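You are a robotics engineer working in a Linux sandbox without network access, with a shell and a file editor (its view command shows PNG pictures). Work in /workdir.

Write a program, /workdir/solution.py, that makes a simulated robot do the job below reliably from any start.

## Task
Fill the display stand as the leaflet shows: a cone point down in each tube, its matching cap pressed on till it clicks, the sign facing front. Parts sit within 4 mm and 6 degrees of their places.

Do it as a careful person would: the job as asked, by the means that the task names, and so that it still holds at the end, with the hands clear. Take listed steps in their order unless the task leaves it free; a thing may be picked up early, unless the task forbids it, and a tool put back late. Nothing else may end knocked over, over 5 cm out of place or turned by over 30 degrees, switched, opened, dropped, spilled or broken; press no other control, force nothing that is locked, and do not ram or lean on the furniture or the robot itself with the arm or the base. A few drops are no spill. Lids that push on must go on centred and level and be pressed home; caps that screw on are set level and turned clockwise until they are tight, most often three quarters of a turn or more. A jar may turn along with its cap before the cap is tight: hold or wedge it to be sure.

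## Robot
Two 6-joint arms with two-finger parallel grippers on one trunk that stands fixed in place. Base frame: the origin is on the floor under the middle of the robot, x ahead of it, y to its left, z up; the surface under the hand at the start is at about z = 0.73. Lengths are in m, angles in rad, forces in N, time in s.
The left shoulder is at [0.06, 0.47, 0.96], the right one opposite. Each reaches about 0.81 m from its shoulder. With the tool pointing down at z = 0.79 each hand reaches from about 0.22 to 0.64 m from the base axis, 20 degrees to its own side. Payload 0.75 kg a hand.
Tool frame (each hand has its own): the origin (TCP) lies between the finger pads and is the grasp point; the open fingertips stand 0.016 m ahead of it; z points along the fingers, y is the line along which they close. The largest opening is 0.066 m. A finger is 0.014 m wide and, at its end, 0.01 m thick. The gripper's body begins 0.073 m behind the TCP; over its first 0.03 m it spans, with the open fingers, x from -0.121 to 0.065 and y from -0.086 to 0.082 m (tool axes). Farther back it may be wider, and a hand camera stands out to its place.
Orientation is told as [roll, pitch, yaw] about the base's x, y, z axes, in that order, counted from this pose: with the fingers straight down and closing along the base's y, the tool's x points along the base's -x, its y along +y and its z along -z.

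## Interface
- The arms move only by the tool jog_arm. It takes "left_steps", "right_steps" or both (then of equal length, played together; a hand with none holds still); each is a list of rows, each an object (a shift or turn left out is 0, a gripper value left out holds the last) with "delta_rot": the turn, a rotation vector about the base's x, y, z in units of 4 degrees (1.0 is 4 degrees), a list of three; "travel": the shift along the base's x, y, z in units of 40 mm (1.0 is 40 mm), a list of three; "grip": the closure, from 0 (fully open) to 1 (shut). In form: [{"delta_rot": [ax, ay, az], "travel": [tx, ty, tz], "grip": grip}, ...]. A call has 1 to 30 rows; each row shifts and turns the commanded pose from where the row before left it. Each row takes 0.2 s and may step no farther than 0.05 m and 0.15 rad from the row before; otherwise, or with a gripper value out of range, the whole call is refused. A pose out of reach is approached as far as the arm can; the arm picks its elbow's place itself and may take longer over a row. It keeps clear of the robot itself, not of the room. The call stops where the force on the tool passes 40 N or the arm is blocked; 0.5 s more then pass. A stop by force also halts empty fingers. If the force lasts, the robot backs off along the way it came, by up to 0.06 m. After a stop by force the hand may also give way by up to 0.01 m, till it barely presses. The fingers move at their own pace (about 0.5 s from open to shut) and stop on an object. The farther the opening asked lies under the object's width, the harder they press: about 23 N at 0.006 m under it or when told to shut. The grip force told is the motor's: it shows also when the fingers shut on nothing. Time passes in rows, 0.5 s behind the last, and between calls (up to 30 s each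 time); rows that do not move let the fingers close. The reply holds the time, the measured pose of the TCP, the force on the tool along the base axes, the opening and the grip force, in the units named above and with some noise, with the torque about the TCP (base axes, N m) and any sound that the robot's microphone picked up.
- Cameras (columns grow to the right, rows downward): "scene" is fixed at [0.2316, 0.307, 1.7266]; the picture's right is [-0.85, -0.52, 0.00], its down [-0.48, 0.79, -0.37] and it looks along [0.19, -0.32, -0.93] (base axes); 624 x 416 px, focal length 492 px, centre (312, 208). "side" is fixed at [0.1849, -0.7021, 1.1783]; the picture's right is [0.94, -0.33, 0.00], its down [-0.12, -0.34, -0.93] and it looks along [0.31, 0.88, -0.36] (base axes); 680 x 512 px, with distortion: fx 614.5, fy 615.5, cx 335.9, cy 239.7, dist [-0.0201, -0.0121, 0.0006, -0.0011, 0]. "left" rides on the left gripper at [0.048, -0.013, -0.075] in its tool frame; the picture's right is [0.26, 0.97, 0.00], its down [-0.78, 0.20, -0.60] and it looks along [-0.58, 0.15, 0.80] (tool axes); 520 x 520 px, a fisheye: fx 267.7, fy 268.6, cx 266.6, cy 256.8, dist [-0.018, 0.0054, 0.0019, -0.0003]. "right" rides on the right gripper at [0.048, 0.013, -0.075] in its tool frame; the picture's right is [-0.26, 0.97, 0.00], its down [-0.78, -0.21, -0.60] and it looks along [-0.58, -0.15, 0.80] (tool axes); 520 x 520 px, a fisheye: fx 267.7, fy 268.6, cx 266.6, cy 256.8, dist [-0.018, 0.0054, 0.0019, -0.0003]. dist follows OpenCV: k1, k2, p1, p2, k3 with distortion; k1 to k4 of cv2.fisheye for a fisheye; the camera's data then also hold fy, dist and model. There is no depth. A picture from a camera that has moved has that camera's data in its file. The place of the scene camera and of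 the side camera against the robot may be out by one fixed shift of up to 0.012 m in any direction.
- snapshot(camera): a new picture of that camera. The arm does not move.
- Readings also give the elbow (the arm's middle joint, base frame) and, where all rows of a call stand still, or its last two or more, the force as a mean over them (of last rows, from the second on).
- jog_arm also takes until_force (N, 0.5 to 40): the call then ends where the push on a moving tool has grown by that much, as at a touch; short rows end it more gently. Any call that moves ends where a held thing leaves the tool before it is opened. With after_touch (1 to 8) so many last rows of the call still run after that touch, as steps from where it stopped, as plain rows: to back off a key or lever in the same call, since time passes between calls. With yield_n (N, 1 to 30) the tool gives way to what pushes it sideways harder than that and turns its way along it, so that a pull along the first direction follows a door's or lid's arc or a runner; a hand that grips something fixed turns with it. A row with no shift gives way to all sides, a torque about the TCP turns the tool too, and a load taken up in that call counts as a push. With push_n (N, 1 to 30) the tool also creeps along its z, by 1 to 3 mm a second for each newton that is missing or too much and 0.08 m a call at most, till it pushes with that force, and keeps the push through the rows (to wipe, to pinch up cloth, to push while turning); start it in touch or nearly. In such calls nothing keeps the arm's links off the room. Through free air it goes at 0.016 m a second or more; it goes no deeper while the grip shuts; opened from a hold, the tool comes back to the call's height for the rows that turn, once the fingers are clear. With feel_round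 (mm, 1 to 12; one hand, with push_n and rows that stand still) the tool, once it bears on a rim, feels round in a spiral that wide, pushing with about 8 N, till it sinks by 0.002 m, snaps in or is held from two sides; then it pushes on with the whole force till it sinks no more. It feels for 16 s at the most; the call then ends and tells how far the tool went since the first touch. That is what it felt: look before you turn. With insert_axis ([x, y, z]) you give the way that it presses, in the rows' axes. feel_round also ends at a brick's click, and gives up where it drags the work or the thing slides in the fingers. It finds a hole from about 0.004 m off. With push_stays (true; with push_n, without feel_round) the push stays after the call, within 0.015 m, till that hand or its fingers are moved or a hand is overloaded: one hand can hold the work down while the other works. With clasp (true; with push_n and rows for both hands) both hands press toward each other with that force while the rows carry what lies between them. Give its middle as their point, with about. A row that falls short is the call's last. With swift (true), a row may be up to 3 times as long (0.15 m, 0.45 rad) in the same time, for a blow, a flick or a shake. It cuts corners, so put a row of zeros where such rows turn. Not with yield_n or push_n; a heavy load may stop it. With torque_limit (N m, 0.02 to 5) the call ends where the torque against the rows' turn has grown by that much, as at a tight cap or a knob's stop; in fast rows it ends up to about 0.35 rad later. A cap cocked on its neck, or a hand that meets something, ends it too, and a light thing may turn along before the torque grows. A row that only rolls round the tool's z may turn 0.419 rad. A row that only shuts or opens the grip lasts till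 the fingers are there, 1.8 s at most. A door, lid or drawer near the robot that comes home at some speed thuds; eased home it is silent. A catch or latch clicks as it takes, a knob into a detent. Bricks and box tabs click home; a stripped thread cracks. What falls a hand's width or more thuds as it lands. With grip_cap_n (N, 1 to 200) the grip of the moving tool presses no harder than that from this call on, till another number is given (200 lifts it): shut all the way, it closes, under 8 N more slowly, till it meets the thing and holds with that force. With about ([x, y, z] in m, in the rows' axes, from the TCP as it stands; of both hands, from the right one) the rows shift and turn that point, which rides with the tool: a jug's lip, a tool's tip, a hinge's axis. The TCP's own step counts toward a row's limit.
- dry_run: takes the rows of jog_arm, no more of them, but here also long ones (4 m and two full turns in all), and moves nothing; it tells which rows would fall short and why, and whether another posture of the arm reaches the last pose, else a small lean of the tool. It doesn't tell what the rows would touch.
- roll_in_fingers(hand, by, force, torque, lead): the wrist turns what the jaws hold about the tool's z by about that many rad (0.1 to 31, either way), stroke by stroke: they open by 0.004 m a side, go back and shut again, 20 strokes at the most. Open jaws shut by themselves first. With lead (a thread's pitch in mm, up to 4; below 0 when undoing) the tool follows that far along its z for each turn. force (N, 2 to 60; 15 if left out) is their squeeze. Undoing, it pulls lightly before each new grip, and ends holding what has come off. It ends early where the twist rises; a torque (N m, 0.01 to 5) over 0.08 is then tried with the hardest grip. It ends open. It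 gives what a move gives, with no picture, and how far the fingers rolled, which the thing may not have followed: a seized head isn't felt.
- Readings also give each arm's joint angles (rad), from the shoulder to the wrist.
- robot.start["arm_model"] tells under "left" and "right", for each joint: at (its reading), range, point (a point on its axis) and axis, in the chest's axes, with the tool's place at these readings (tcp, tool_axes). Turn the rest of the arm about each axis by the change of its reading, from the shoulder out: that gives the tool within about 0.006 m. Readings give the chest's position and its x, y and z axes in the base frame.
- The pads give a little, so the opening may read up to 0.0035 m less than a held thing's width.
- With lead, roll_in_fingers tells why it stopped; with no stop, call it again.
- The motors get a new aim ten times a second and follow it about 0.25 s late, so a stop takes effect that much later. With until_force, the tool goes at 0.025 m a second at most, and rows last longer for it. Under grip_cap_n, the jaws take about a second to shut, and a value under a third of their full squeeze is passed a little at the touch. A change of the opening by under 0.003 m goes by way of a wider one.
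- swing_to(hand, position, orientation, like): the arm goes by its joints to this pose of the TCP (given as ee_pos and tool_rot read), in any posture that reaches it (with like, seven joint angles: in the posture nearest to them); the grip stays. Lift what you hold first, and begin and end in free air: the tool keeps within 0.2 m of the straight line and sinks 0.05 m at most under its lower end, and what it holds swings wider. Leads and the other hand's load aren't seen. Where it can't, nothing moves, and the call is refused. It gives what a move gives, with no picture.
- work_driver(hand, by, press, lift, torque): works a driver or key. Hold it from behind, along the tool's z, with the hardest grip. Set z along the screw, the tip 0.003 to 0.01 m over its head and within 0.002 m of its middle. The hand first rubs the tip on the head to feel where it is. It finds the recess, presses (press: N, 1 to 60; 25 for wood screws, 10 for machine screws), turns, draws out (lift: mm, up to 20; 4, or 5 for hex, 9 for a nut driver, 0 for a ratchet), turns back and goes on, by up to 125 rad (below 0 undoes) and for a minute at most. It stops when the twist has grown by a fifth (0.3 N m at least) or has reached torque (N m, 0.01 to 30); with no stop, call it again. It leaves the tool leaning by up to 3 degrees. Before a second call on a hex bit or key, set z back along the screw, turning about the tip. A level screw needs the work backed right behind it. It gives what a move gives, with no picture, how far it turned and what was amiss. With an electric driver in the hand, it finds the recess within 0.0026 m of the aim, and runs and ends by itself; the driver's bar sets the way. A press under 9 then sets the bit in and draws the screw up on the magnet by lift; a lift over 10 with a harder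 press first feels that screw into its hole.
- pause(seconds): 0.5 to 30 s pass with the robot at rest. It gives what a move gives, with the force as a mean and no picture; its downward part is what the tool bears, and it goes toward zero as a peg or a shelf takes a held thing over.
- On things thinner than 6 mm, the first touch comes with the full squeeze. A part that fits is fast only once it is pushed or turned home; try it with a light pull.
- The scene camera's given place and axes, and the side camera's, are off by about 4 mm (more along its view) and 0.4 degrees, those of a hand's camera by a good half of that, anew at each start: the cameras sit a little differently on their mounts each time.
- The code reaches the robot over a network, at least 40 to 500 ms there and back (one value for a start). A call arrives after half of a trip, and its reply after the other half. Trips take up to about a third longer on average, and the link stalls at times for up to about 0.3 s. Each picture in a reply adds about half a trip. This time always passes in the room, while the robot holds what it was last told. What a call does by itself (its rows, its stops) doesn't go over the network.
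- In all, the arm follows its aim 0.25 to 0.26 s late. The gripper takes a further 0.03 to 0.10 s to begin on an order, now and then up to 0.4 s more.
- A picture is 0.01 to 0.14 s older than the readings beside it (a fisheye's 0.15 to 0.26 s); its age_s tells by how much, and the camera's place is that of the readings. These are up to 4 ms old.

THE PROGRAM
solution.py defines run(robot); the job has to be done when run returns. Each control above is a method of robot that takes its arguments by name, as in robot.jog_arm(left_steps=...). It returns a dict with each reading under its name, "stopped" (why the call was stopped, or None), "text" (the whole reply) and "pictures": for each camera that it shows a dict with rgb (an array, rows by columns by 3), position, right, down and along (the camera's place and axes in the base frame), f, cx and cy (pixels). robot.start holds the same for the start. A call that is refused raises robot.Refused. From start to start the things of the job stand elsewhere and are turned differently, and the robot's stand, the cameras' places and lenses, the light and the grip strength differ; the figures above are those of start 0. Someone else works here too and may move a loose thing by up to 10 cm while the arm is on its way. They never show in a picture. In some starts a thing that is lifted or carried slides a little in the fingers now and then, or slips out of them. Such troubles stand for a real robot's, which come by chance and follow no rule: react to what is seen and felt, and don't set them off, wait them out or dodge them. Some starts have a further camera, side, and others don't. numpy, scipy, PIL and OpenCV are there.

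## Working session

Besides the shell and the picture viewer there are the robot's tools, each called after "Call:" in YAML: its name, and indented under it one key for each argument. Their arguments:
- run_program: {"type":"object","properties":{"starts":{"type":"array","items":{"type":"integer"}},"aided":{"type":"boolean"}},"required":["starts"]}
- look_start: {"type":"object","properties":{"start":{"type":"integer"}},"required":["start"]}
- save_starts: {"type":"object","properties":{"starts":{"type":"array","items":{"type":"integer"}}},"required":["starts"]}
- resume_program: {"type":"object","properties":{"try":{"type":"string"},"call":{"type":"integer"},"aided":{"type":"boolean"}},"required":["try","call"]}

Start 0 reads:
t: 0.0
left_ee_pos: [0.327, 0.1369, 1.0359]
left_tool_rot: [0.009, 0.007, 0.0]
left_force: [0.1, 0.3, -0.8]
left_moment: [-0.02, -0.04, 0.0]
left_grip_width: 0.0659
left_gripper_force: 0.0
left_joint angles: [0.895, 0.241, 0.0, 1.333, 0.0, 1.58, 0.894]
left_elbow: [0.1394, 0.3676, 1.2386]
right_ee_pos: [0.3351, -0.1142, 1.0034]
right_tool_rot: [-0.01, 0.007, 0.0]
right_force: [1.8, 0.2, 0.0]
right_moment: [-0.03, 0.04, 0.01]
right_grip_width: 0.066
right_gripper_force: 0.1
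right_joint angles: [0.913, 0.328, 0.0, 1.316, 0.0, 1.511, 0.911]
right_elbow: [0.1542, -0.35, 1.2253]
chest position: [0.0001, -0.0, 0.9601]
chest axes: [[1.0, 0.0, 0.0], [0.0, 1.0, 0.0], [0.0, 0.0, 1.0]]
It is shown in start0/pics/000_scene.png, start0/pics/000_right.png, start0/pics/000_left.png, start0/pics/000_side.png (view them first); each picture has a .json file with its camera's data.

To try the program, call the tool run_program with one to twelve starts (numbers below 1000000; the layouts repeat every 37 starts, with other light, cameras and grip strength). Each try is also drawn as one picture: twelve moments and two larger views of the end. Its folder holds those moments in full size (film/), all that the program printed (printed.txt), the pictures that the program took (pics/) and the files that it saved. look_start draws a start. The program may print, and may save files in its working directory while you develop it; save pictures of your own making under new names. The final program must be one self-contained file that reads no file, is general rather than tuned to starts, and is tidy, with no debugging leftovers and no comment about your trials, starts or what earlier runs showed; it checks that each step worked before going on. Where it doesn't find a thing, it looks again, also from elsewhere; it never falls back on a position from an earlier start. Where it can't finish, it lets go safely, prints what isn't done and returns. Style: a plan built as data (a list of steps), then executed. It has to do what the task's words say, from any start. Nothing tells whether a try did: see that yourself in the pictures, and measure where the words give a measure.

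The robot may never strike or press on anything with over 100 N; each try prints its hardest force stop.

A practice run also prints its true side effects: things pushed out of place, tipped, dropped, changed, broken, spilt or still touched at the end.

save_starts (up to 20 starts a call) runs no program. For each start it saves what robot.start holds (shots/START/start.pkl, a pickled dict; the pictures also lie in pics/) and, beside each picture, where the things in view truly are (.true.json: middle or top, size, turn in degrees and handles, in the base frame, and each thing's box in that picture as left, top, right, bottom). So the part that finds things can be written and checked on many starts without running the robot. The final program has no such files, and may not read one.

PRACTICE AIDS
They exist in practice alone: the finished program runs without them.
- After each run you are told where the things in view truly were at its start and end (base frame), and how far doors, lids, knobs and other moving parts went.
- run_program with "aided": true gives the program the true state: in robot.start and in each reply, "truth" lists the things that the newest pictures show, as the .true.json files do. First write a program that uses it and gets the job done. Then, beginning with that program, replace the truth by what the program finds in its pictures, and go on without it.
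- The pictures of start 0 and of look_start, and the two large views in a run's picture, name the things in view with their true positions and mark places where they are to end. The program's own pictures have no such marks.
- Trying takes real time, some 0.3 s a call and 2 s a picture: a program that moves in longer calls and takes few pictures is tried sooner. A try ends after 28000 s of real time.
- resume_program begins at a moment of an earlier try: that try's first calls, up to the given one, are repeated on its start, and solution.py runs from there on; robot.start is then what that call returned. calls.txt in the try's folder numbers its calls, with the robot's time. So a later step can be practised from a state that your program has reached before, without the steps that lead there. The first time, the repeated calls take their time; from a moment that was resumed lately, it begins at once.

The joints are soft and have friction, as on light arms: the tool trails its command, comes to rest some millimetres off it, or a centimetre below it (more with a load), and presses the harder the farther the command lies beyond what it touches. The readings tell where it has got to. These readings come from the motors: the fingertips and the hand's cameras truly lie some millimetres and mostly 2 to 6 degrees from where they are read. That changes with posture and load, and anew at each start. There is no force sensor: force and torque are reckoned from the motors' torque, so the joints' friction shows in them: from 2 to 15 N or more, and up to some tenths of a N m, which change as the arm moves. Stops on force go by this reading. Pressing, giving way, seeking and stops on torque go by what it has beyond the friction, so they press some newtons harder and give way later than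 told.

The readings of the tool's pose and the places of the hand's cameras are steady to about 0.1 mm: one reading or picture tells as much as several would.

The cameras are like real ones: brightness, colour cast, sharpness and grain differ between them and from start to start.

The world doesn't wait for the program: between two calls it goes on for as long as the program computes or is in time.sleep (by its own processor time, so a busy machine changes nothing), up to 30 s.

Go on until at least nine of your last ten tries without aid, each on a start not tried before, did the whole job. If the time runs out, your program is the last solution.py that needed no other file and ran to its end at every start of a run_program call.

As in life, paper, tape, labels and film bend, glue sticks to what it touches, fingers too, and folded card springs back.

```bash
cd /workdir; ls -laR . | head -50; nproc; free -g; python3 -c "import cv2, scipy, numpy; print(cv2.__version__, scipy.__version__, numpy.__version__)"; pip list 2>/dev/null
```

```text
.:
total 16
drwxr-xr-x  4 agent agent 4096 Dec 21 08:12 .
drwxr-xr-x 22 root  root  4096 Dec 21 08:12 ..
drwxr-xr-x  2 agent agent 4096 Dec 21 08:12 pics
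drwxr-xr-x  3 agent agent 4096 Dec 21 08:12 start0

./pics:
total 8
drwxr-xr-x 2 agent agent 4096 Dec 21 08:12 .
drwxr-xr-x 4 agent agent 4096 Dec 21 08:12 ..

./start0:
total 12
drwxr-xr-x 3 agent agent 4096 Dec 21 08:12 .
drwxr-xr-x 4 agent agent 4096 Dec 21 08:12 ..
drwxr-xr-x 2 agent agent 4096 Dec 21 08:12 pics

./start0/pics:
total 1540
drwxr-xr-x 2 agent agent   4096 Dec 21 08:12 .
drwxr-xr-x 3 agent agent   4096 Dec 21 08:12 ..
-rw-r--r-- 1 agent agent    273 Jan  1  1970 000_left.json
-rw-r--r-- 1 agent agent 343363 Jan  1  1970 000_left.png
-rw-r--r-- 1 agent agent    275 Jan  1  1970 000_right.json
-rw-r--r-- 1 agent agent 353426 Jan  1  1970 000_right.png
-rw-r--r-- 1 agent agent    197 Jan  1  1970 000_scene.json
-rw-r--r-- 1 agent agent 384771 Jan  1  1970 000_scene.png
-rw-r--r-- 1 agent agent    278 Jan  1  1970 000_side.json
-rw-r--r-- 1 agent agent 465819 Jan  1  1970 000_side.png
2
               total        used        free      shared  buff/cache   available
Mem:               3           0           3           0           0           3
Swap:              0           0           0
4.12.0 1.16.1 2.3.5
```

View /workdir/start0/pics/000_scene.png

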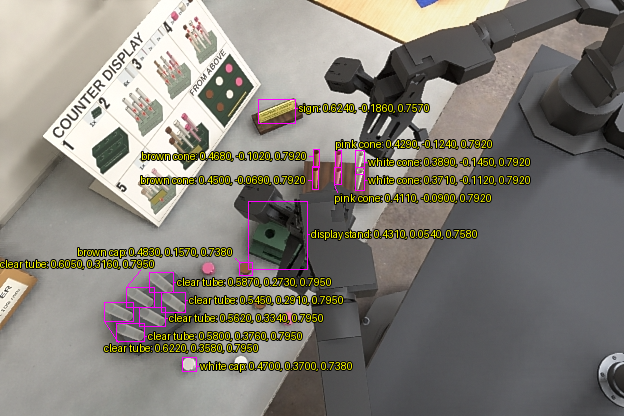

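View /workdir/start0/pics/000_right.png

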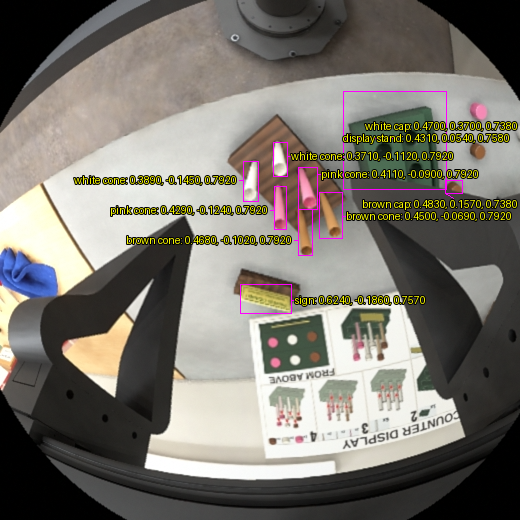

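View /workdir/start0/pics/000_left.png

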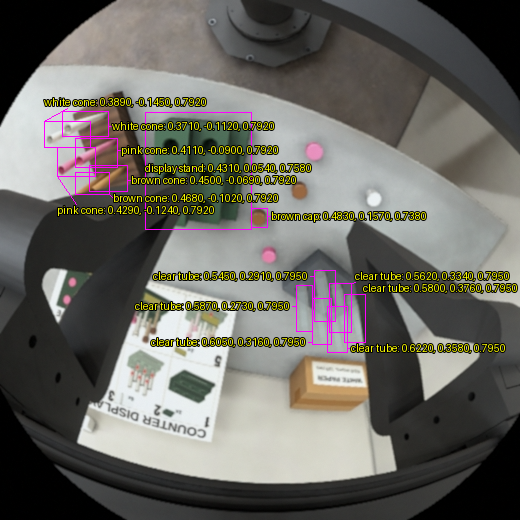

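View /workdir/start0/pics/000_side.png

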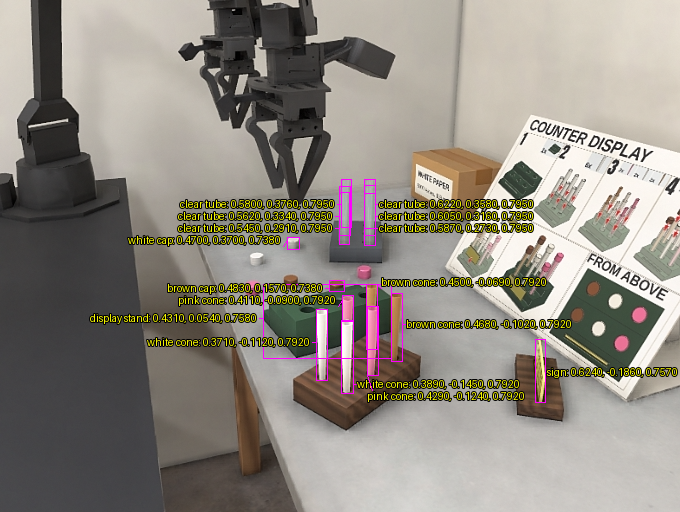

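Call:
save_starts:
  starts: [0,1,2,3,4,5,6,7,8,9,10,11,12,13,14,15,16,17,18,19]

```text
shots/0: start.pkl, pics/000_scene.true.json, pics/000_right.true.json, pics/000_left.true.json, pics/000_side.true.json
shots/1: start.pkl, pics/000_scene.true.json, pics/000_right.true.json, pics/000_left.true.json, pics/000_side.true.json
shots/2: start.pkl, pics/000_scene.true.json, pics/000_right.true.json, pics/000_left.true.json, pics/000_side.true.json
shots/3: start.pkl, pics/000_scene.true.json, pics/000_right.true.json, pics/000_left.true.json, pics/000_side.true.json
shots/4: start.pkl, pics/000_scene.true.json, pics/000_right.true.json, pics/000_left.true.json, pics/000_side.true.json
shots/5: start.pkl, pics/000_scene.true.json, pics/000_right.true.json, pics/000_left.true.json, pics/000_side.true.json
shots/6: start.pkl, pics/000_scene.true.json, pics/000_right.true.json, pics/000_left.true.json, pics/000_side.true.json
shots/7: start.pkl, pics/000_scene.true.json, pics/000_right.true.json, pics/000_left.true.json, pics/000_side.true.json
shots/8: start.pkl, pics/000_scene.true.json, pics/000_right.true.json, pics/000_left.true.json, pics/000_side.true.json
shots/9: start.pkl, pics/000_scene.true.json, pics/000_right.true.json, pics/000_left.true.json, pics/000_side.true.json
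shots/10: start.pkl, pics/000_scene.true.json, pics/000_right.true.json, pics/000_left.true.json, pics/000_side.true.json
shots/11: start.pkl, pics/000_scene.true.json, pics/000_right.true.json, pics/000_left.true.json, pics/000_side.true.json
shots/12: start.pkl, pics/000_scene.true.json, pics/000_right.true.json, pics/000_left.true.json, pics/000_side.true.json
shots/13: start.pkl, pics/000_scene.true.json, pics/000_right.true.json, pics/000_left.true.json, pics/000_side.true.json
shots/14: start.pkl, pics/000_scene.true.json, pics/000_right.true.json, pics/000_left.true.json, pics/000_side.true.json
shots/15: start.pkl, pics/000_scene.true.json, pics/000_right.true.json, pics/000_left.true.json, pics/000_side.true.json
shots/16: start.pkl, pics/000_scene.true.json, pics/000_right.true.json, pics/000_left.true.json, pics/000_side.true.json
shots/17: start.pkl, pics/000_scene.true.json, pics/000_right.true.json, pics/000_left.true.json, pics/000_side.true.json
shots/18: start.pkl, pics/000_scene.true.json, pics/000_right.true.json, pics/000_left.true.json, pics/000_side.true.json
shots/19: start.pkl, pics/000_scene.true.json, pics/000_right.true.json, pics/000_left.true.json, pics/000_side.true.json
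```

```bash
cd /workdir; cat start0/pics/*.json; ls -R shots | head -40
```

```text
{"position": [0.2802, 0.1231, 1.1116], "right": [-0.2536, 0.9672, 0.0109], "down": [0.7814, 0.1983, 0.5917], "along": [0.5701, 0.1586, -0.8062], "f": 267.7, "cx": 266.6, "cy": 256.8, "fy": 268.6, "dist": [-0.018, 0.0054, 0.0019, -0.0003], "model": "fisheye", "age_s": 0.19}{"position": [0.2888, -0.1009, 1.079], "right": [0.2572, 0.9662, -0.0127], "down": [0.7809, -0.2001, 0.5917], "along": [0.5692, -0.1621, -0.806], "f": 267.7, "cx": 266.6, "cy": 256.8, "fy": 268.6, "dist": [-0.018, 0.0054, 0.0019, -0.0003], "model": "fisheye", "age_s": 0.223}{"position": [0.2316, 0.307, 1.7266], "right": [-0.8548, -0.5189, 0.0], "down": [-0.482, 0.7939, -0.3707], "along": [0.1923, -0.3169, -0.9288], "f": 492.2, "cx": 312.0, "cy": 208.0, "age_s": 0.118}{"position": [0.1849, -0.7021, 1.1783], "right": [0.9449, -0.3273, 0.0], "down": [-0.1182, -0.3411, -0.9326], "along": [0.3052, 0.8812, -0.361], "f": 614.5, "cx": 335.9, "cy": 239.7, "fy": 615.5, "dist": [-0.0201, -0.0121, 0.0006, -0.0011, 0], "model": "radial", "age_s": 0.101}shots:
0
1
10
11
12
13
14
15
16
17
18
19
2
3
4
5
6
7
8
9

shots/0:
pics
start.pkl

shots/0/pics:
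000_left.json
000_left.png
000_left.true.json
000_right.json
000_right.png
000_right.true.json
000_scene.json
000_scene.png
000_scene.true.json
000_side.json
000_side.png
000_side.true.json
```

Call:
save_starts:
  starts: [20,21,22,23,24,25,26,27,28,29,30,31,32,33,34,35,36]

```text
shots/20: start.pkl, pics/000_scene.true.json, pics/000_right.true.json, pics/000_left.true.json, pics/000_side.true.json
shots/21: start.pkl, pics/000_scene.true.json, pics/000_right.true.json, pics/000_left.true.json, pics/000_side.true.json
shots/22: start.pkl, pics/000_scene.true.json, pics/000_right.true.json, pics/000_left.true.json, pics/000_side.true.json
shots/23: start.pkl, pics/000_scene.true.json, pics/000_right.true.json, pics/000_left.true.json, pics/000_side.true.json
shots/24: start.pkl, pics/000_scene.true.json, pics/000_right.true.json, pics/000_left.true.json, pics/000_side.true.json
shots/25: start.pkl, pics/000_scene.true.json, pics/000_right.true.json, pics/000_left.true.json, pics/000_side.true.json
shots/26: start.pkl, pics/000_scene.true.json, pics/000_right.true.json, pics/000_left.true.json, pics/000_side.true.json
shots/27: start.pkl, pics/000_scene.true.json, pics/000_right.true.json, pics/000_left.true.json, pics/000_side.true.json
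shots/28: start.pkl, pics/000_scene.true.json, pics/000_right.true.json, pics/000_left.true.json, pics/000_side.true.json
shots/29: start.pkl, pics/000_scene.true.json, pics/000_right.true.json, pics/000_left.true.json, pics/000_side.true.json
shots/30: start.pkl, pics/000_scene.true.json, pics/000_right.true.json, pics/000_left.true.json, pics/000_side.true.json
shots/31: start.pkl, pics/000_scene.true.json, pics/000_right.true.json, pics/000_left.true.json, pics/000_side.true.json
shots/32: start.pkl, pics/000_scene.true.json, pics/000_right.true.json, pics/000_left.true.json, pics/000_side.true.json
shots/33: start.pkl, pics/000_scene.true.json, pics/000_right.true.json, pics/000_left.true.json, pics/000_side.true.json
shots/34: start.pkl, pics/000_scene.true.json, pics/000_right.true.json, pics/000_left.true.json, pics/000_side.true.json
shots/35: start.pkl, pics/000_scene.true.json, pics/000_right.true.json, pics/000_left.true.json, pics/000_side.true.json
shots/36: start.pkl, pics/000_scene.true.json, pics/000_right.true.json, pics/000_left.true.json, pics/000_side.true.json
```

```bash
cd /workdir; cat shots/0/pics/000_scene.true.json; echo; cat shots/0/pics/000_side.true.json; echo; python3 -c "
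import pickle,pprint
d=pickle.load(open('shots/0/start.pkl','rb'))
for k,v in d.items():
    if k=='pictures':
        for c,p in v.items(): print(c,{a:(b if a!='rgb' else b.shape) for a,b in p.items()})
    else: print(k); pprint.pprint(v,width=200)
"
```

```text
{"time_s": 0.0, "things": [{"name": "display stand", "centre": [0.431, 0.054, 0.758], "size": [0.15, 0.12, 0.056], "yaw": -172.0, "tilt": 0, "foot_top_z": [0.73, 0.786], "box": [248, 201, 307, 269]}, {"name": "clear tube", "centre": [0.58, 0.376, 0.795], "size": [0.019, 0.019, 0.117], "yaw": -113.0, "tilt": 0, "foot_top_z": [0.736, 0.853], "box": [116, 323, 144, 341]}, {"name": "brown cone", "centre": [0.45, -0.069, 0.792], "size": [0.013, 0.013, 0.109], "yaw": -61.0, "tilt": 0, "foot_top_z": [0.738, 0.847], "box": [312, 166, 318, 189]}, {"name": "clear tube", "centre": [0.562, 0.334, 0.795], "size": [0.019, 0.019, 0.117], "yaw": -113.0, "tilt": 0, "foot_top_z": [0.736, 0.853], "box": [139, 307, 165, 326]}, {"name": "white cone", "centre": [0.371, -0.112, 0.792], "size": [0.013, 0.013, 0.109], "yaw": -61.0, "tilt": 0, "foot_top_z": [0.738, 0.847], "box": [355, 167, 364, 190]}, {"name": "clear tube", "centre": [0.545, 0.291, 0.795], "size": [0.019, 0.019, 0.117], "yaw": -113.0, "tilt": 0, "foot_top_z": [0.736, 0.853], "box": [161, 292, 185, 312]}, {"name": "pink cone", "centre": [0.411, -0.09, 0.792], "size": [0.013, 0.013, 0.109], "yaw": -61.0, "tilt": 0, "foot_top_z": [0.738, 0.847], "box": [334, 167, 341, 184]}, {"name": "clear tube", "centre": [0.622, 0.358, 0.795], "size": [0.019, 0.019, 0.117], "yaw": -113.0, "tilt": 0, "foot_top_z": [0.736, 0.853], "box": [104, 302, 133, 321]}, {"name": "brown cone", "centre": [0.468, -0.102, 0.792], "size": [0.013, 0.013, 0.109], "yaw": -61.0, "tilt": 0, "foot_top_z": [0.738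, 0.847], "box": [313, 149, 319, 167]}, {"name": "clear tube", "centre": [0.605, 0.316, 0.795], "size": [0.019, 0.019, 0.117], "yaw": -113.0, "tilt": 0, "foot_top_z": [0.736, 0.853], "box": [126, 287, 154, 307]}, {"name": "white cone", "centre": [0.389, -0.145, 0.792], "size": [0.013, 0.013, 0.109], "yaw": -61.0, "tilt": 0, "foot_top_z": [0.738, 0.847], "box": [355, 150, 364, 174]}, {"name": "clear tube", "centre": [0.587, 0.273, 0.795], "size": [0.019, 0.019, 0.117], "yaw": -113.0, "tilt": 0, "foot_top_z": [0.736, 0.853], "box": [149, 272, 173, 292]}, {"name": "pink cone", "centre": [0.429, -0.124, 0.792], "size": [0.013, 0.013, 0.109], "yaw": -61.0, "tilt": 0, "foot_top_z": [0.738, 0.847], "box": [335, 150, 341, 167]}, {"name": "sign", "centre": [0.624, -0.186, 0.757], "size": [0.09, 0.003, 0.042], "yaw": -123.0, "tilt": 0, "foot_top_z": [0.736, 0.778], "box": [258, 99, 295, 123]}, {"name": "brown cap", "centre": [0.483, 0.157, 0.738], "size": [0.025, 0.025, 0.016], "yaw": 143.0, "tilt": 0, "foot_top_z": [0.73, 0.746], "box": [239, 262, 252, 275]}, {"name": "white cap", "centre": [0.47, 0.37, 0.738], "size": [0.025, 0.025, 0.016], "yaw": -109.0, "tilt": 0, "foot_top_z": [0.73, 0.746], "box": [182, 357, 196, 371]}]}
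{"time_s": 0.0, "things": [{"name": "display stand", "centre": [0.431, 0.054, 0.758], "size": [0.15, 0.12, 0.056], "yaw": -172.0, "tilt": 0, "foot_top_z": [0.73, 0.786], "box": [263, 284, 391, 358]}, {"name": "clear tube", "centre": [0.58, 0.376, 0.795], "size": [0.019, 0.019, 0.117], "yaw": -113.0, "tilt": 0, "foot_top_z": [0.736, 0.853], "box": [341, 179, 351, 227]}, {"name": "brown cone", "centre": [0.45, -0.069, 0.792], "size": [0.013, 0.013, 0.109], "yaw": -61.0, "tilt": 0, "foot_top_z": [0.738, 0.847], "box": [366, 284, 377, 349]}, {"name": "clear tube", "centre": [0.562, 0.334, 0.795], "size": [0.019, 0.019, 0.117], "yaw": -113.0, "tilt": 0, "foot_top_z": [0.736, 0.853], "box": [339, 186, 350, 235]}, {"name": "white cone", "centre": [0.371, -0.112, 0.792], "size": [0.013, 0.013, 0.109], "yaw": -61.0, "tilt": 0, "foot_top_z": [0.738, 0.847], "box": [316, 309, 327, 380]}, {"name": "clear tube", "centre": [0.545, 0.291, 0.795], "size": [0.019, 0.019, 0.117], "yaw": -113.0, "tilt": 0, "foot_top_z": [0.736, 0.853], "box": [339, 192, 349, 244]}, {"name": "pink cone", "centre": [0.411, -0.09, 0.792], "size": [0.013, 0.013, 0.109], "yaw": -61.0, "tilt": 0, "foot_top_z": [0.738, 0.847], "box": [342, 295, 353, 321]}, {"name": "clear tube", "centre": [0.622, 0.358, 0.795], "size": [0.019, 0.019, 0.117], "yaw": -113.0, "tilt": 0, "foot_top_z": [0.736, 0.853], "box": [364, 179, 375, 228]}, {"name": "brown cone", "centre": [0.468, -0.102, 0.792], "size": [0.013, 0.013, 0.109], "yaw": -61.0, "tilt": 0, "foot_top_z": [0.738, 0.847], "box": [391, 293, 402, 361]}, {"name": "clear tube", "centre": [0.605, 0.316, 0.795], "size": [0.019, 0.019, 0.117], "yaw": -113.0, "tilt": 0, "foot_top_z": [0.736, 0.853], "box": [364, 185, 375, 235]}, {"name": "white cone", "centre": [0.389, -0.145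, 0.792], "size": [0.013, 0.013, 0.109], "yaw": -61.0, "tilt": 0, "foot_top_z": [0.738, 0.847], "box": [341, 320, 353, 393]}, {"name": "clear tube", "centre": [0.587, 0.273, 0.795], "size": [0.019, 0.019, 0.117], "yaw": -113.0, "tilt": 0, "foot_top_z": [0.736, 0.853], "box": [364, 193, 375, 245]}, {"name": "pink cone", "centre": [0.429, -0.124, 0.792], "size": [0.013, 0.013, 0.109], "yaw": -61.0, "tilt": 0, "foot_top_z": [0.738, 0.847], "box": [367, 306, 378, 375]}, {"name": "sign", "centre": [0.624, -0.186, 0.757], "size": [0.09, 0.003, 0.042], "yaw": -123.0, "tilt": 0, "foot_top_z": [0.736, 0.778], "box": [535, 339, 545, 402]}, {"name": "brown cap", "centre": [0.483, 0.157, 0.738], "size": [0.025, 0.025, 0.016], "yaw": 143.0, "tilt": 0, "foot_top_z": [0.73, 0.746], "box": [329, 280, 344, 291]}, {"name": "white cap", "centre": [0.47, 0.37, 0.738], "size": [0.025, 0.025, 0.016], "yaw": -109.0, "tilt": 0, "foot_top_z": [0.73, 0.746], "box": [287, 237, 299, 249]}]}
stopped
None
text
('t: 0.0\n'
 'left_ee_pos: [0.327, 0.1369, 1.0359]\n'
 'left_tool_rot: [0.009, 0.007, 0.0]\n'
 'left_force: [0.1, 0.3, -0.8]\n'
 'left_moment: [-0.02, -0.04, 0.0]\n'
 'left_grip_width: 0.0659\n'
 'left_gripper_force: 0.0\n'
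 'left_joint angles: [0.895, 0.241, 0.0, 1.333, 0.0, 1.58, 0.894]\n'
 'left_elbow: [0.1394, 0.3676, 1.2386]\n'
 'right_ee_pos: [0.3351, -0.1142, 1.0034]\n'
 'right_tool_rot: [-0.01, 0.007, 0.0]\n'
 'right_force: [1.8, 0.2, 0.0]\n'
 'right_moment: [-0.03, 0.04, 0.01]\n'
 'right_grip_width: 0.066\n'
 'right_gripper_force: 0.1\n'
 'right_joint angles: [0.913, 0.328, 0.0, 1.316, 0.0, 1.511, 0.911]\n'
 'right_elbow: [0.1542, -0.35, 1.2253]\n'
 'chest position: [0.0001, -0.0, 0.9601]\n'
 'chest axes: [[1.0, 0.0, 0.0], [0.0, 1.0, 0.0], [0.0, 0.0, 1.0]]')
t
0.0
left_ee_pos
[0.327, 0.1369, 1.0359]
left_tool_rot
[0.009, 0.007, 0.0]
left_force
[0.1, 0.3, -0.8]
left_moment
[-0.02, -0.04, 0.0]
left_grip_width
0.0659
left_gripper_force
0.0
left_joint angles
[0.895, 0.241, 0.0, 1.333, 0.0, 1.58, 0.894]
left_elbow
[0.1394, 0.3676, 1.2386]
right_ee_pos
[0.3351, -0.1142, 1.0034]
right_tool_rot
[-0.01, 0.007, 0.0]
right_force
[1.8, 0.2, 0.0]
right_moment
[-0.03, 0.04, 0.01]
right_grip_width
0.066
right_gripper_force
0.1
right_joint angles
[0.913, 0.328, 0.0, 1.316, 0.0, 1.511, 0.911]
right_elbow
[0.1542, -0.35, 1.2253]
chest position
[0.0001, -0.0, 0.9601]
chest axes
[[1.0, 0.0, 0.0], [0.0, 1.0, 0.0], [0.0, 0.0, 1.0]]
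scene {'position': array([0.2316, 0.307 , 1.7266]), 'right': array([-0.8548, -0.5189,  0.    ]), 'down': array([-0.482 ,  0.7939, -0.3707]), 'along': array([ 0.1923, -0.3169, -0.9288]), 'f': 492.2, 'cx': 312.0, 'cy': 208.0, 'age_s': 0.118, 'rgb': (416, 624, 3)}
right {'position': array([ 0.2888, -0.1009,  1.079 ]), 'right': array([ 0.2572,  0.9662, -0.0127]), 'down': array([ 0.7809, -0.2001,  0.5917]), 'along': array([ 0.5692, -0.1621, -0.806 ]), 'f': 267.7, 'cx': 266.6, 'cy': 256.8, 'fy': 268.6, 'dist': array([-0.018 ,  0.0054,  0.0019, -0.0003]), 'model': 'fisheye', 'age_s': 0.223, 'rgb': (520, 520, 3)}
left {'position': array([0.2802, 0.1231, 1.1116]), 'right': array([-0.2536,  0.9672,  0.0109]), 'down': array([0.7814, 0.1983, 0.5917]), 'along': array([ 0.5701,  0.1586, -0.8062]), 'f': 267.7, 'cx': 266.6, 'cy': 256.8, 'fy': 268.6, 'dist': array([-0.018 ,  0.0054,  0.0019, -0.0003]), 'model': 'fisheye', 'age_s': 0.19, 'rgb': (520, 520, 3)}
side {'position': array([ 0.1849, -0.7021,  1.1783]), 'right': array([ 0.9449, -0.3273,  0.    ]), 'down': array([-0.1182, -0.3411, -0.9326]), 'along': array([ 0.3052,  0.8812, -0.361 ]), 'f': 614.5, 'cx': 335.9, 'cy': 239.7, 'fy': 615.5, 'dist': array([-0.0201, -0.0121,  0.0006, -0.0011,  0.    ]), 'model': 'radial', 'age_s': 0.101, 'rgb': (512, 680, 3)}
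arm_model
{'left': {'at': [0.89518, 0.24155, 0.0, 1.33413, 0.0007, 1.57865, 0.89361],
          'axis': [[0.0, 0.0, -1.0], [0.7803, 0.6254, 0.0], [0.0, 0.0, 0.0], [0.7803, 0.6254, 0.0], [-0.6254, 0.7803, 0.0049], [0.7803, 0.6254, -0.0006], [0.0085, -0.0096, 0.9999]],
          'point': [[0.06, 0.47, -0.0481], [0.06, 0.47, 0.0], [0.06, 0.47, 0.0], [0.141, 0.3689, 0.277], [0.2661, 0.2128, 0.2761], [0.3287, 0.1348, 0.2756], [0.3278, 0.1358, 0.1709]],
          'range': [[-3.05433, 3.05433], [-1.81514, 1.22173], [0.0, 0.0], [0.03491, 3.10669], [-3.05433, 3.05433], [-1.8326, 2.19911], [-3.05433, 3.05433]],
          'slides': [False, False, False, False, False, False, False],
          'tcp': [0.327, 0.1367, 0.0759],
          'tool_axes': [[-1.0, 0.0007, 0.0077], [0.0008, 1.0, 0.0096], [-0.0077, 0.0096, -0.9999]]},
 'right': {'at': [0.91211, 0.3276, 0.0, 1.31545, 0.00087, 1.51163, 0.91089],
           'axis': [[0.0, 0.0, 1.0], [-0.7908, 0.612, 0.0], [0.0, 0.0, 0.0], [-0.7908, 0.612, 0.0], [0.6104, 0.7888, -0.0721], [-0.7908, 0.6121, 0.0008], [-0.0086, -0.0098, -0.9999]],
           'point': [[0.06, -0.47, -0.048], [0.06, -0.47, 0.0], [0.06, -0.47, 0.0], [0.1536, -0.3491, 0.2649], [0.2757, -0.1913, 0.2505], [0.3367, -0.1125, 0.2433], [0.3358, -0.1135, 0.1385]],
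           'range': [[-3.05433, 3.05433], [-1.81514, 1.22173], [0.0, 0.0], [0.03491, 3.10669], [-3.05433, 3.05433], [-1.8326, 2.19911], [-3.05433, 3.05433]],
           'slides': [False, False, False, False, False, False, False],
           'tcp': [0.3351, -0.1144, 0.0435],
           'tool_axes': [[-1.0, -0.0004, 0.0078], [-0.0005, 1.0, -0.0098], [-0.0078, -0.0098, -0.9999]]}}
```

```bash
cd /workdir; mkdir -p v; python3 -c "
import cv2,numpy as np
for s in [0]:
    ims=[]
    for c in ['scene','side','left','right']:
        im=cv2.imread(f'shots/{s}/pics/000_{c}.png')
        cv2.imwrite(f'v/s{s}_{c}.png',cv2.resize(im,None,fx=2.4,fy=2.4,interpolation=cv2.INTER_CUBIC))
"
```

```text
(no output)
```

View /workdir/v/s0_scene.png

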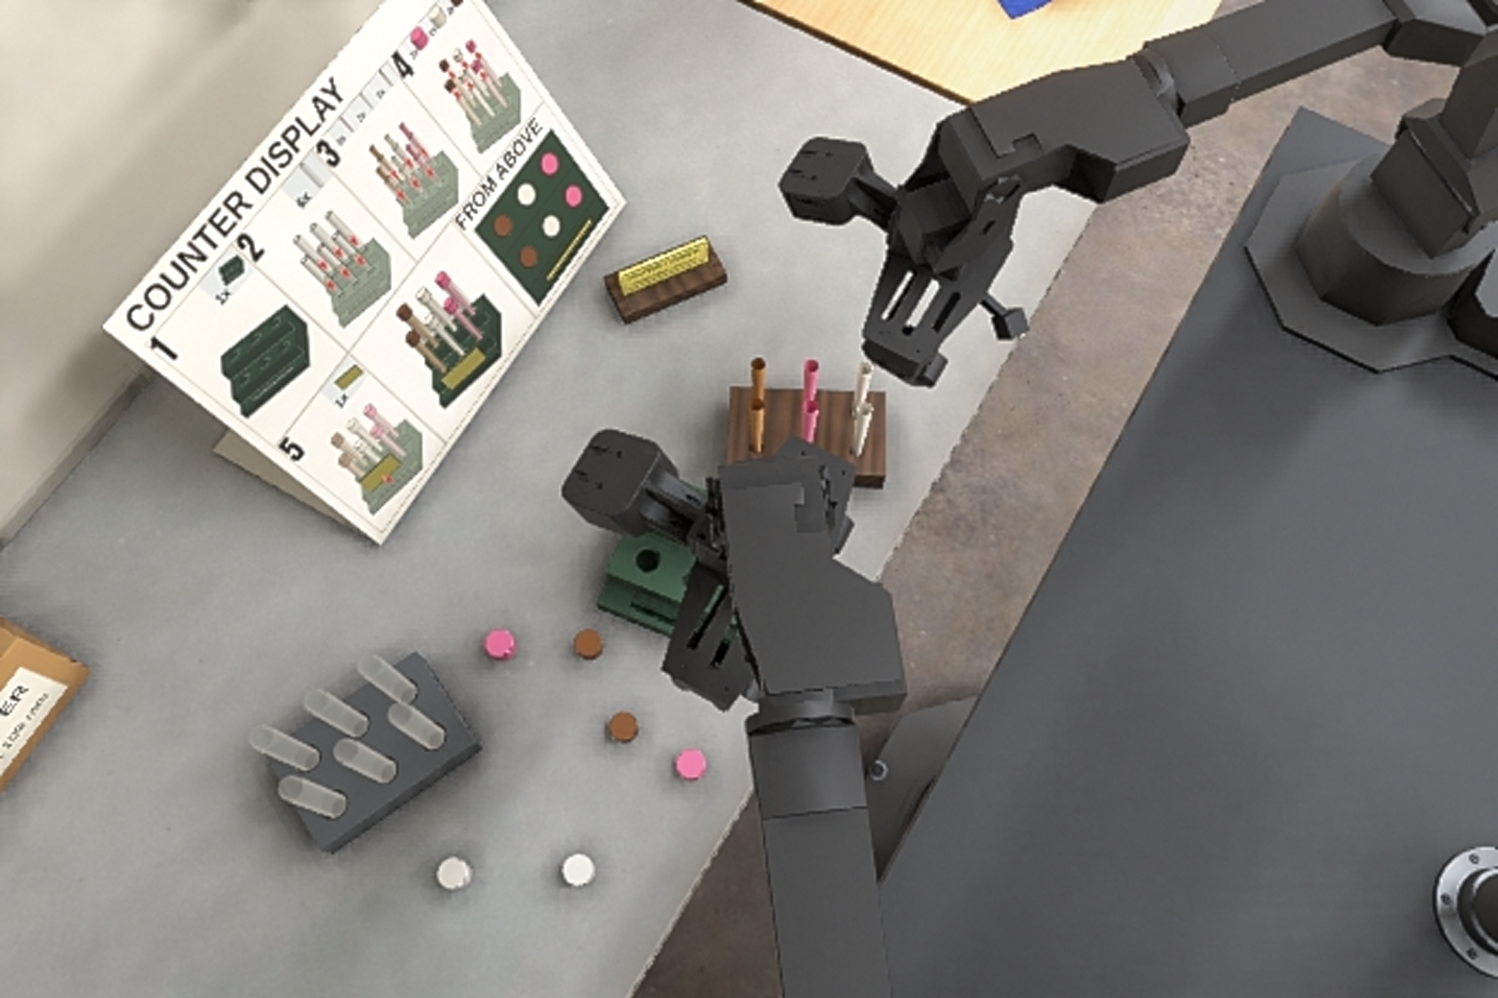

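View /workdir/v/s0_side.png

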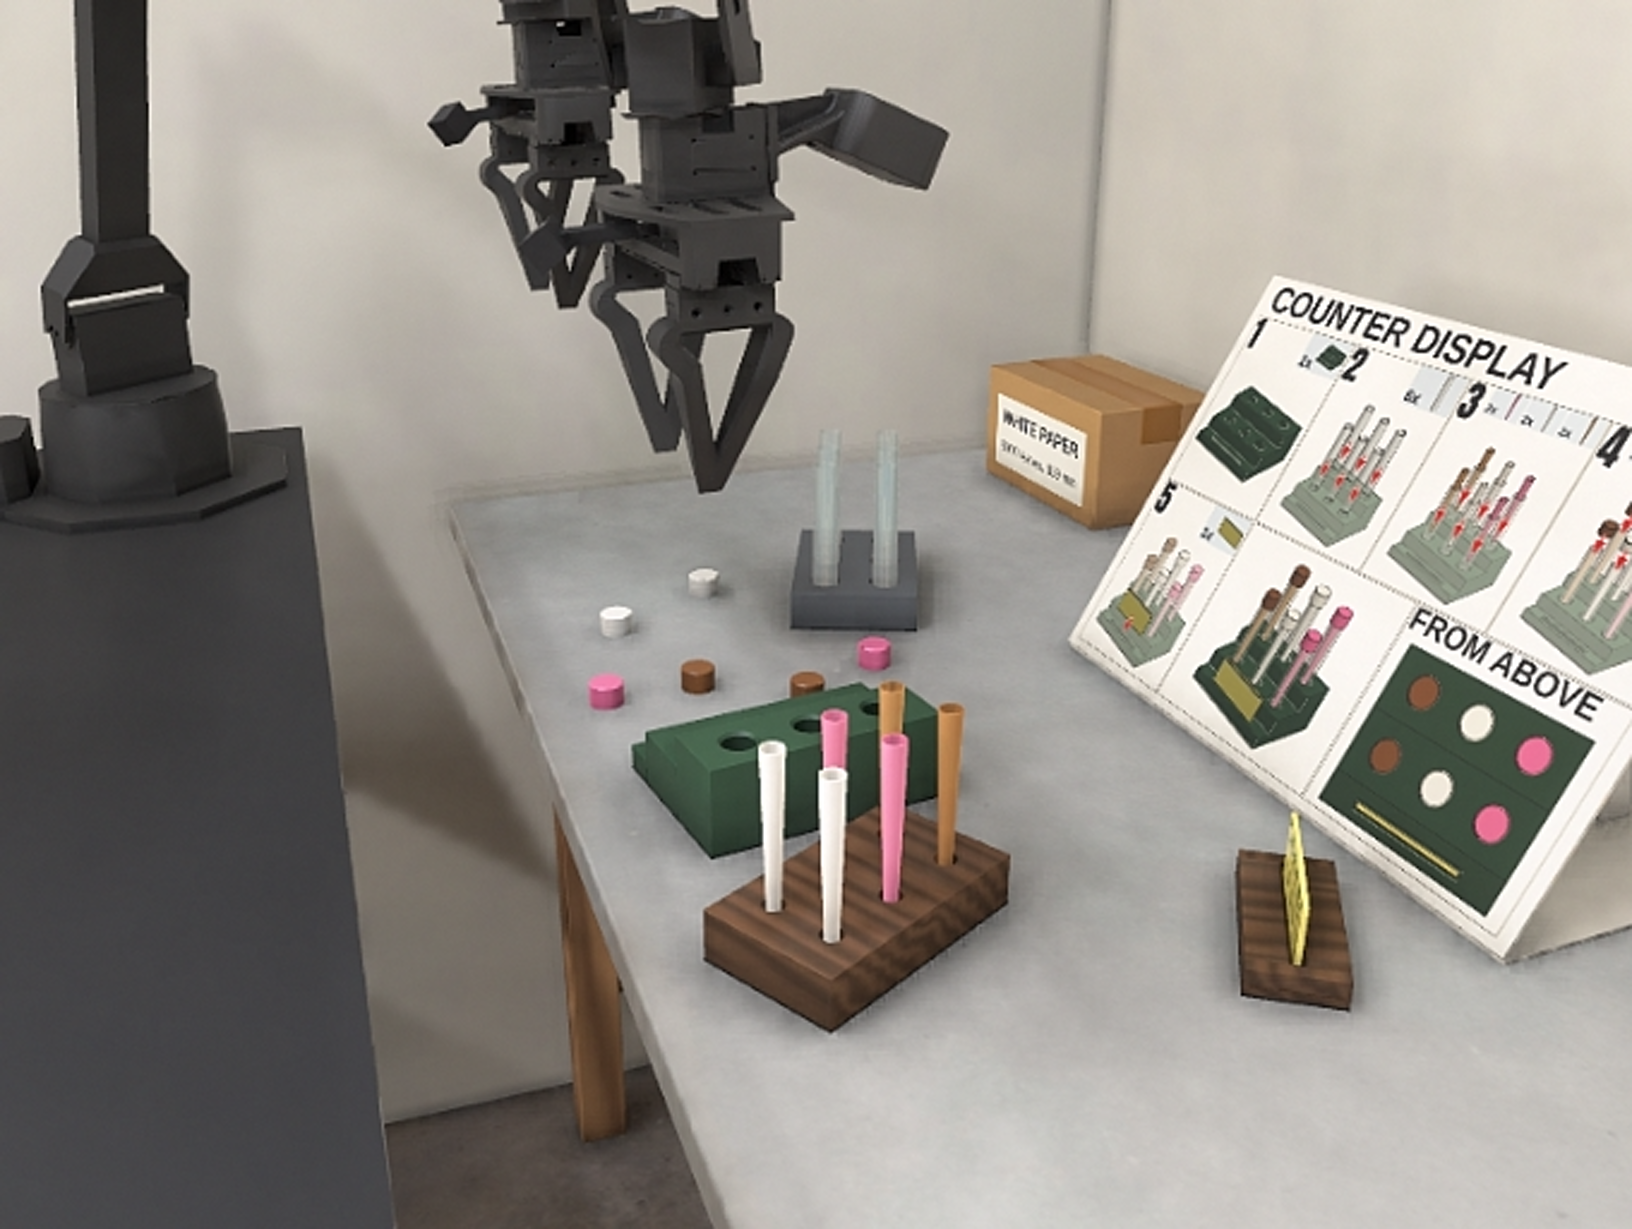

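```bash
cd /workdir; python3 -c "
import cv2,numpy as np
for k in range(4):
    ims=[]
    for s in range(1+9*k,10+9*k):
        im=cv2.imread(f'shots/{s}/pics/000_scene.png')
        im=cv2.resize(im,(624,416))
        cv2.putText(im,str(s),(5,25),0,0.9,(0,0,255),2)
        ims.append(im)
    cv2.imwrite(f'v/m{k}.png',np.vstack([np.hstack(ims[i*3:i*3+3]) for i in range(3)]))
"
python3 -c "
import pickle
for s in range(37):
    d=pickle.load(open(f'shots/{s}/start.pkl','rb'))
    P=d['pictures']
    print(s,d['chest position'],d['left_ee_pos'],d['right_ee_pos'],[(c,p['rgb'].shape[:2],round(p['f'])) for c,p in P.items()],P['scene']['position'])
"
```

```text
0 [0.0001, -0.0, 0.9601] [0.327, 0.1369, 1.0359] [0.3351, -0.1142, 1.0034] [('scene', (416, 624), 492), ('right', (520, 520), 268), ('left', (520, 520), 268), ('side', (512, 680), 614)] [0.2316 0.307  1.7266]
1 [-0.0001, -0.0001, 0.9599] [0.3419, 0.0922, 1.0167] [0.3709, -0.1926, 1.0287] [('scene', (416, 624), 572), ('right', (520, 520), 268), ('left', (520, 520), 268), ('side', (512, 680), 708)] [ 0.7388 -0.1549  2.0271]
2 [-0.0, 0.0001, 0.9601] [0.3426, 0.0895, 1.0258] [0.3081, -0.7344, 1.0158] [('scene', (416, 624), 572), ('right', (520, 520), 268), ('left', (520, 520), 268), ('side', (512, 680), 708)] [ 0.1663 -0.4406  1.8523]
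3 [-0.0001, 0.0001, 0.9601] [0.4178, 0.3297, 0.9965] [0.2884, -0.033, 1.0525] [('scene', (416, 624), 572), ('right', (520, 520), 268), ('left', (520, 520), 268), ('side', (512, 680), 647)] [ 0.4087 -0.1853  2.0834]
4 [-0.0, 0.0, 0.9601] [0.2793, 0.0774, 1.0819] [0.3481, -0.2314, 1.0844] [('scene', (416, 624), 435), ('right', (520, 520), 268), ('left', (520, 520), 268), ('side', (512, 680), 708)] [0.3021 0.1926 1.6743]
5 [-0.0, -0.0001, 0.9601] [0.3375, 0.1085, 1.0358] [0.2697, -0.1066, 1.0747] [('scene', (416, 624), 572), ('right', (520, 520), 268), ('left', (520, 520), 268), ('side', (512, 680), 708)] [ 0.7127 -0.3199  2.0295]
6 [0.0001, 0.0, 0.9601] [0.4776, 0.3655, 0.9957] [0.2814, -0.0694, 1.0534] [('scene', (416, 624), 422), ('right', (520, 520), 268), ('left', (520, 520), 268), ('side', (512, 680), 708)] [0.2937 0.1068 1.7284]
7 [0.0, 0.0001, 0.9598] [0.3244, 0.1426, 1.0205] [0.4012, -0.2353, 0.9906] [('scene', (416, 624), 572), ('right', (520, 520), 268), ('left', (520, 520), 268), ('side', (512, 680), 708)] [-0.0039  0.3738  2.0125]
8 [-0.0003, 0.0, 0.96] [0.3478, 0.0656, 1.0109] [0.3748, -0.2704, 1.0018] [('scene', (416, 624), 498), ('right', (520, 520), 268), ('left', (520, 520), 268), ('side', (512, 680), 708)] [0.1845 0.0136 1.7309]
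9 [-0.0001, 0.0001, 0.9601] [0.2849, 0.0544, 1.0583] [0.3855, -0.2538, 0.9858] [('scene', (416, 624), 422), ('right', (520, 520), 268), ('left', (520, 520), 268), ('side', (512, 680), 676)] [0.5035 0.2022 1.6867]
10 [-0.0, -0.0002, 0.96] [0.3208, 0.1498, 1.0134] [0.3211, -0.1492, 1.0455] [('scene', (416, 624), 459), ('right', (520, 520), 268), ('left', (520, 520), 268), ('side', (512, 680), 708)] [ 0.5815 -0.0748  1.7067]
11 [-0.0001, 0.0, 0.9603] [0.2813, 0.0704, 1.0558] [0.3189, -0.1536, 1.0469] [('scene', (416, 624), 469), ('right', (520, 520), 268), ('left', (520, 520), 268), ('side', (512, 680), 708)] [0.3743 0.2703 1.6642]
12 [0.0001, 0.0001, 0.9599] [0.3469, 0.2339, 0.9931] [0.3346, -0.1152, 1.009] [('scene', (416, 624), 474), ('right', (520, 520), 268), ('left', (520, 520), 268), ('side', (512, 680), 708)] [0.3778 0.3888 1.7141]
13 [0.0001, -0.0, 0.9601] [0.3228, 0.1463, 1.034] [0.3305, -0.127, 1.0488] [('scene', (416, 624), 502), ('right', (520, 520), 268), ('left', (520, 520), 268), ('side', (512, 680), 623)] [0.337  0.2677 1.7012]
14 [0.0, -0.0, 0.96] [0.333, 0.1194, 0.9957] [0.3179, -0.1564, 1.0657] [('scene', (416, 624), 454), ('right', (520, 520), 268), ('left', (520, 520), 268), ('side', (512, 680), 659)] [0.3783 0.3275 1.6808]
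15 [0.0, -0.0, 0.9599] [0.3298, 0.1293, 1.0151] [0.3797, -0.1751, 0.9851] [('scene', (416, 624), 450), ('right', (520, 520), 268), ('left', (520, 520), 268), ('side', (512, 680), 651)] [0.358  0.1816 1.6996]
16 [0.0, 0.0, 0.9601] [0.3347, 0.1164, 0.9996] [0.3316, -0.1251, 1.0202] [('scene', (416, 624), 386), ('right', (520, 520), 268), ('left', (520, 520), 268), ('side', (512, 680), 708)] [0.4943 0.0567 1.7502]
17 [0.0, -0.0, 0.9599] [0.3114, 0.1699, 1.0689] [0.3898, -0.1505, 0.9819] [('scene', (416, 624), 470), ('right', (520, 520), 268), ('left', (520, 520), 268), ('side', (512, 680), 695)] [0.6736 0.0762 1.6904]
18 [0.0, -0.0, 0.9601] [0.3225, 0.1472, 1.0466] [0.2645, -0.1193, 1.0693] [('scene', (416, 624), 572), ('right', (520, 520), 268), ('left', (520, 520), 268), ('side', (512, 680), 650)] [ 0.1123 -0.2562  2.0336]
19 [0.0, 0.0, 0.9599] [0.3241, 0.143, 1.0355] [0.2701, -0.1058, 1.0762] [('scene', (416, 624), 486), ('right', (520, 520), 268), ('left', (520, 520), 268), ('side', (512, 680), 708)] [0.3444 0.1729 1.7124]
20 [0.0001, -0.0, 0.96] [0.3056, 0.1801, 1.0763] [0.3331, -0.1202, 0.9935] [('scene', (416, 624), 459), ('right', (520, 520), 268), ('left', (520, 520), 268), ('side', (512, 680), 708)] [0.5127 0.2101 1.7385]
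21 [0.0, -0.0002, 0.96] [0.3425, 0.0909, 1.0243] [0.378, -0.1784, 1.0047] [('scene', (416, 624), 347), ('right', (520, 520), 268), ('left', (520, 520), 268), ('side', (512, 680), 708)] [0.4789 0.1008 1.7143]
22 [0.0001, -0.0001, 0.96] [0.2789, 0.0816, 1.0561] [0.3466, -0.2342, 1.0634] [('scene', (416, 624), 403), ('right', (520, 520), 268), ('left', (520, 520), 268), ('side', (512, 680), 708)] [0.4964 0.1486 1.7351]
23 [0.0002, 0.0001, 0.9602] [0.2831, 0.064, 1.0711] [0.3567, -0.2186, 1.0736] [('scene', (416, 624), 429), ('right', (520, 520), 268), ('left', (520, 520), 268), ('side', (512, 680), 664)] [ 0.4292 -0.0299  1.7328]
24 [0.0, 0.0, 0.9601] [0.3405, 0.0982, 1.0093] [0.4189, -0.2735, 0.9846] [('scene', (416, 624), 413), ('right', (520, 520), 268), ('left', (520, 520), 268), ('side', (512, 680), 624)] [ 0.1891 -0.1699  1.6877]
25 [-0.0001, -0.0001, 0.96] [0.3714, 0.1912, 0.9857] [0.2765, -0.0884, 1.0754] [('scene', (416, 624), 572), ('right', (520, 520), 268), ('left', (520, 520), 268), ('side', (512, 680), 608)] [ 0.0553 -0.2563  2.0079]
26 [-0.0, -0.0, 0.96] [0.2779, 0.0837, 1.082] [0.377, -0.1804, 1.0089] [('scene', (416, 624), 572), ('right', (520, 520), 268), ('left', (520, 520), 268), ('side', (512, 680), 666)] [0.5519 0.0072 2.0804]
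27 [0.0001, -0.0, 0.96] [0.3389, 0.2461, 1.0892] [0.3483, -0.0596, 0.9821] [('scene', (416, 624), 440), ('right', (520, 520), 268), ('left', (520, 520), 268), ('side', (512, 680), 708)] [0.4941 0.3207 1.7016]
28 [0.0001, 0.0001, 0.96] [0.2811, 0.0733, 1.0831] [0.266, -0.1158, 1.0754] [('scene', (416, 624), 480), ('right', (520, 520), 268), ('left', (520, 520), 268), ('side', (512, 680), 708)] [0.3285 0.0951 1.6872]
29 [0.0, 0.0001, 0.9602] [0.2797, 0.0785, 1.0504] [0.312, -0.1674, 1.069] [('scene', (416, 624), 456), ('right', (520, 520), 268), ('left', (520, 520), 268), ('side', (512, 680), 673)] [0.4798 0.2278 1.7146]
30 [0.0001, -0.0001, 0.9602] [0.2864, 0.0465, 1.0689] [0.3122, -0.167, 1.0718] [('scene', (416, 624), 450), ('right', (520, 520), 268), ('left', (520, 520), 268), ('side', (512, 680), 708)] [0.6872 0.1721 1.6739]
31 [0.0, -0.0, 0.9599] [0.3367, 0.1095, 1.0149] [0.3467, -0.2339, 1.0] [('scene', (416, 624), 393), ('right', (520, 520), 268), ('left', (520, 520), 268), ('side', (512, 680), 708)] [0.5282 0.1203 1.7383]
32 [0.0, 0.0002, 0.96] [0.3361, 0.1121, 1.0254] [0.3347, -0.116, 1.0399] [('scene', (416, 624), 572), ('right', (520, 520), 268), ('left', (520, 520), 268), ('side', (512, 680), 708)] [0.6218 0.1517 2.0433]
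33 [-0.0001, -0.0, 0.96] [0.3783, 0.178, 0.9975] [0.3307, -0.1263, 1.016] [('scene', (416, 624), 572), ('right', (520, 520), 268), ('left', (520, 520), 268), ('side', (512, 680), 708)] [0.5108 0.1172 2.0925]
34 [0.0001, -0.0, 0.9598] [0.3787, 0.1761, 0.9819] [0.3294, -0.1309, 1.0516] [('scene', (416, 624), 572), ('right', (520, 520), 268), ('left', (520, 520), 268), ('side', (512, 680), 708)] [-0.065   0.16    2.0523]
35 [0.0001, 0.0002, 0.96] [0.3258, 0.1395, 1.0173] [0.3281, -0.1323, 1.0167] [('scene', (416, 624), 441), ('right', (520, 520), 268), ('left', (520, 520), 268), ('side', (512, 680), 708)] [ 0.3451 -0.0339  1.7473]
36 [0.0, -0.0001, 0.9601] [0.3091, 0.1738, 1.0818] [0.3315, -0.1236, 0.9857] [('scene', (416, 624), 572), ('right', (520, 520), 268), ('left', (520, 520), 268), ('side', (512, 680), 708)] [0.5475 0.3229 2.0723]
```

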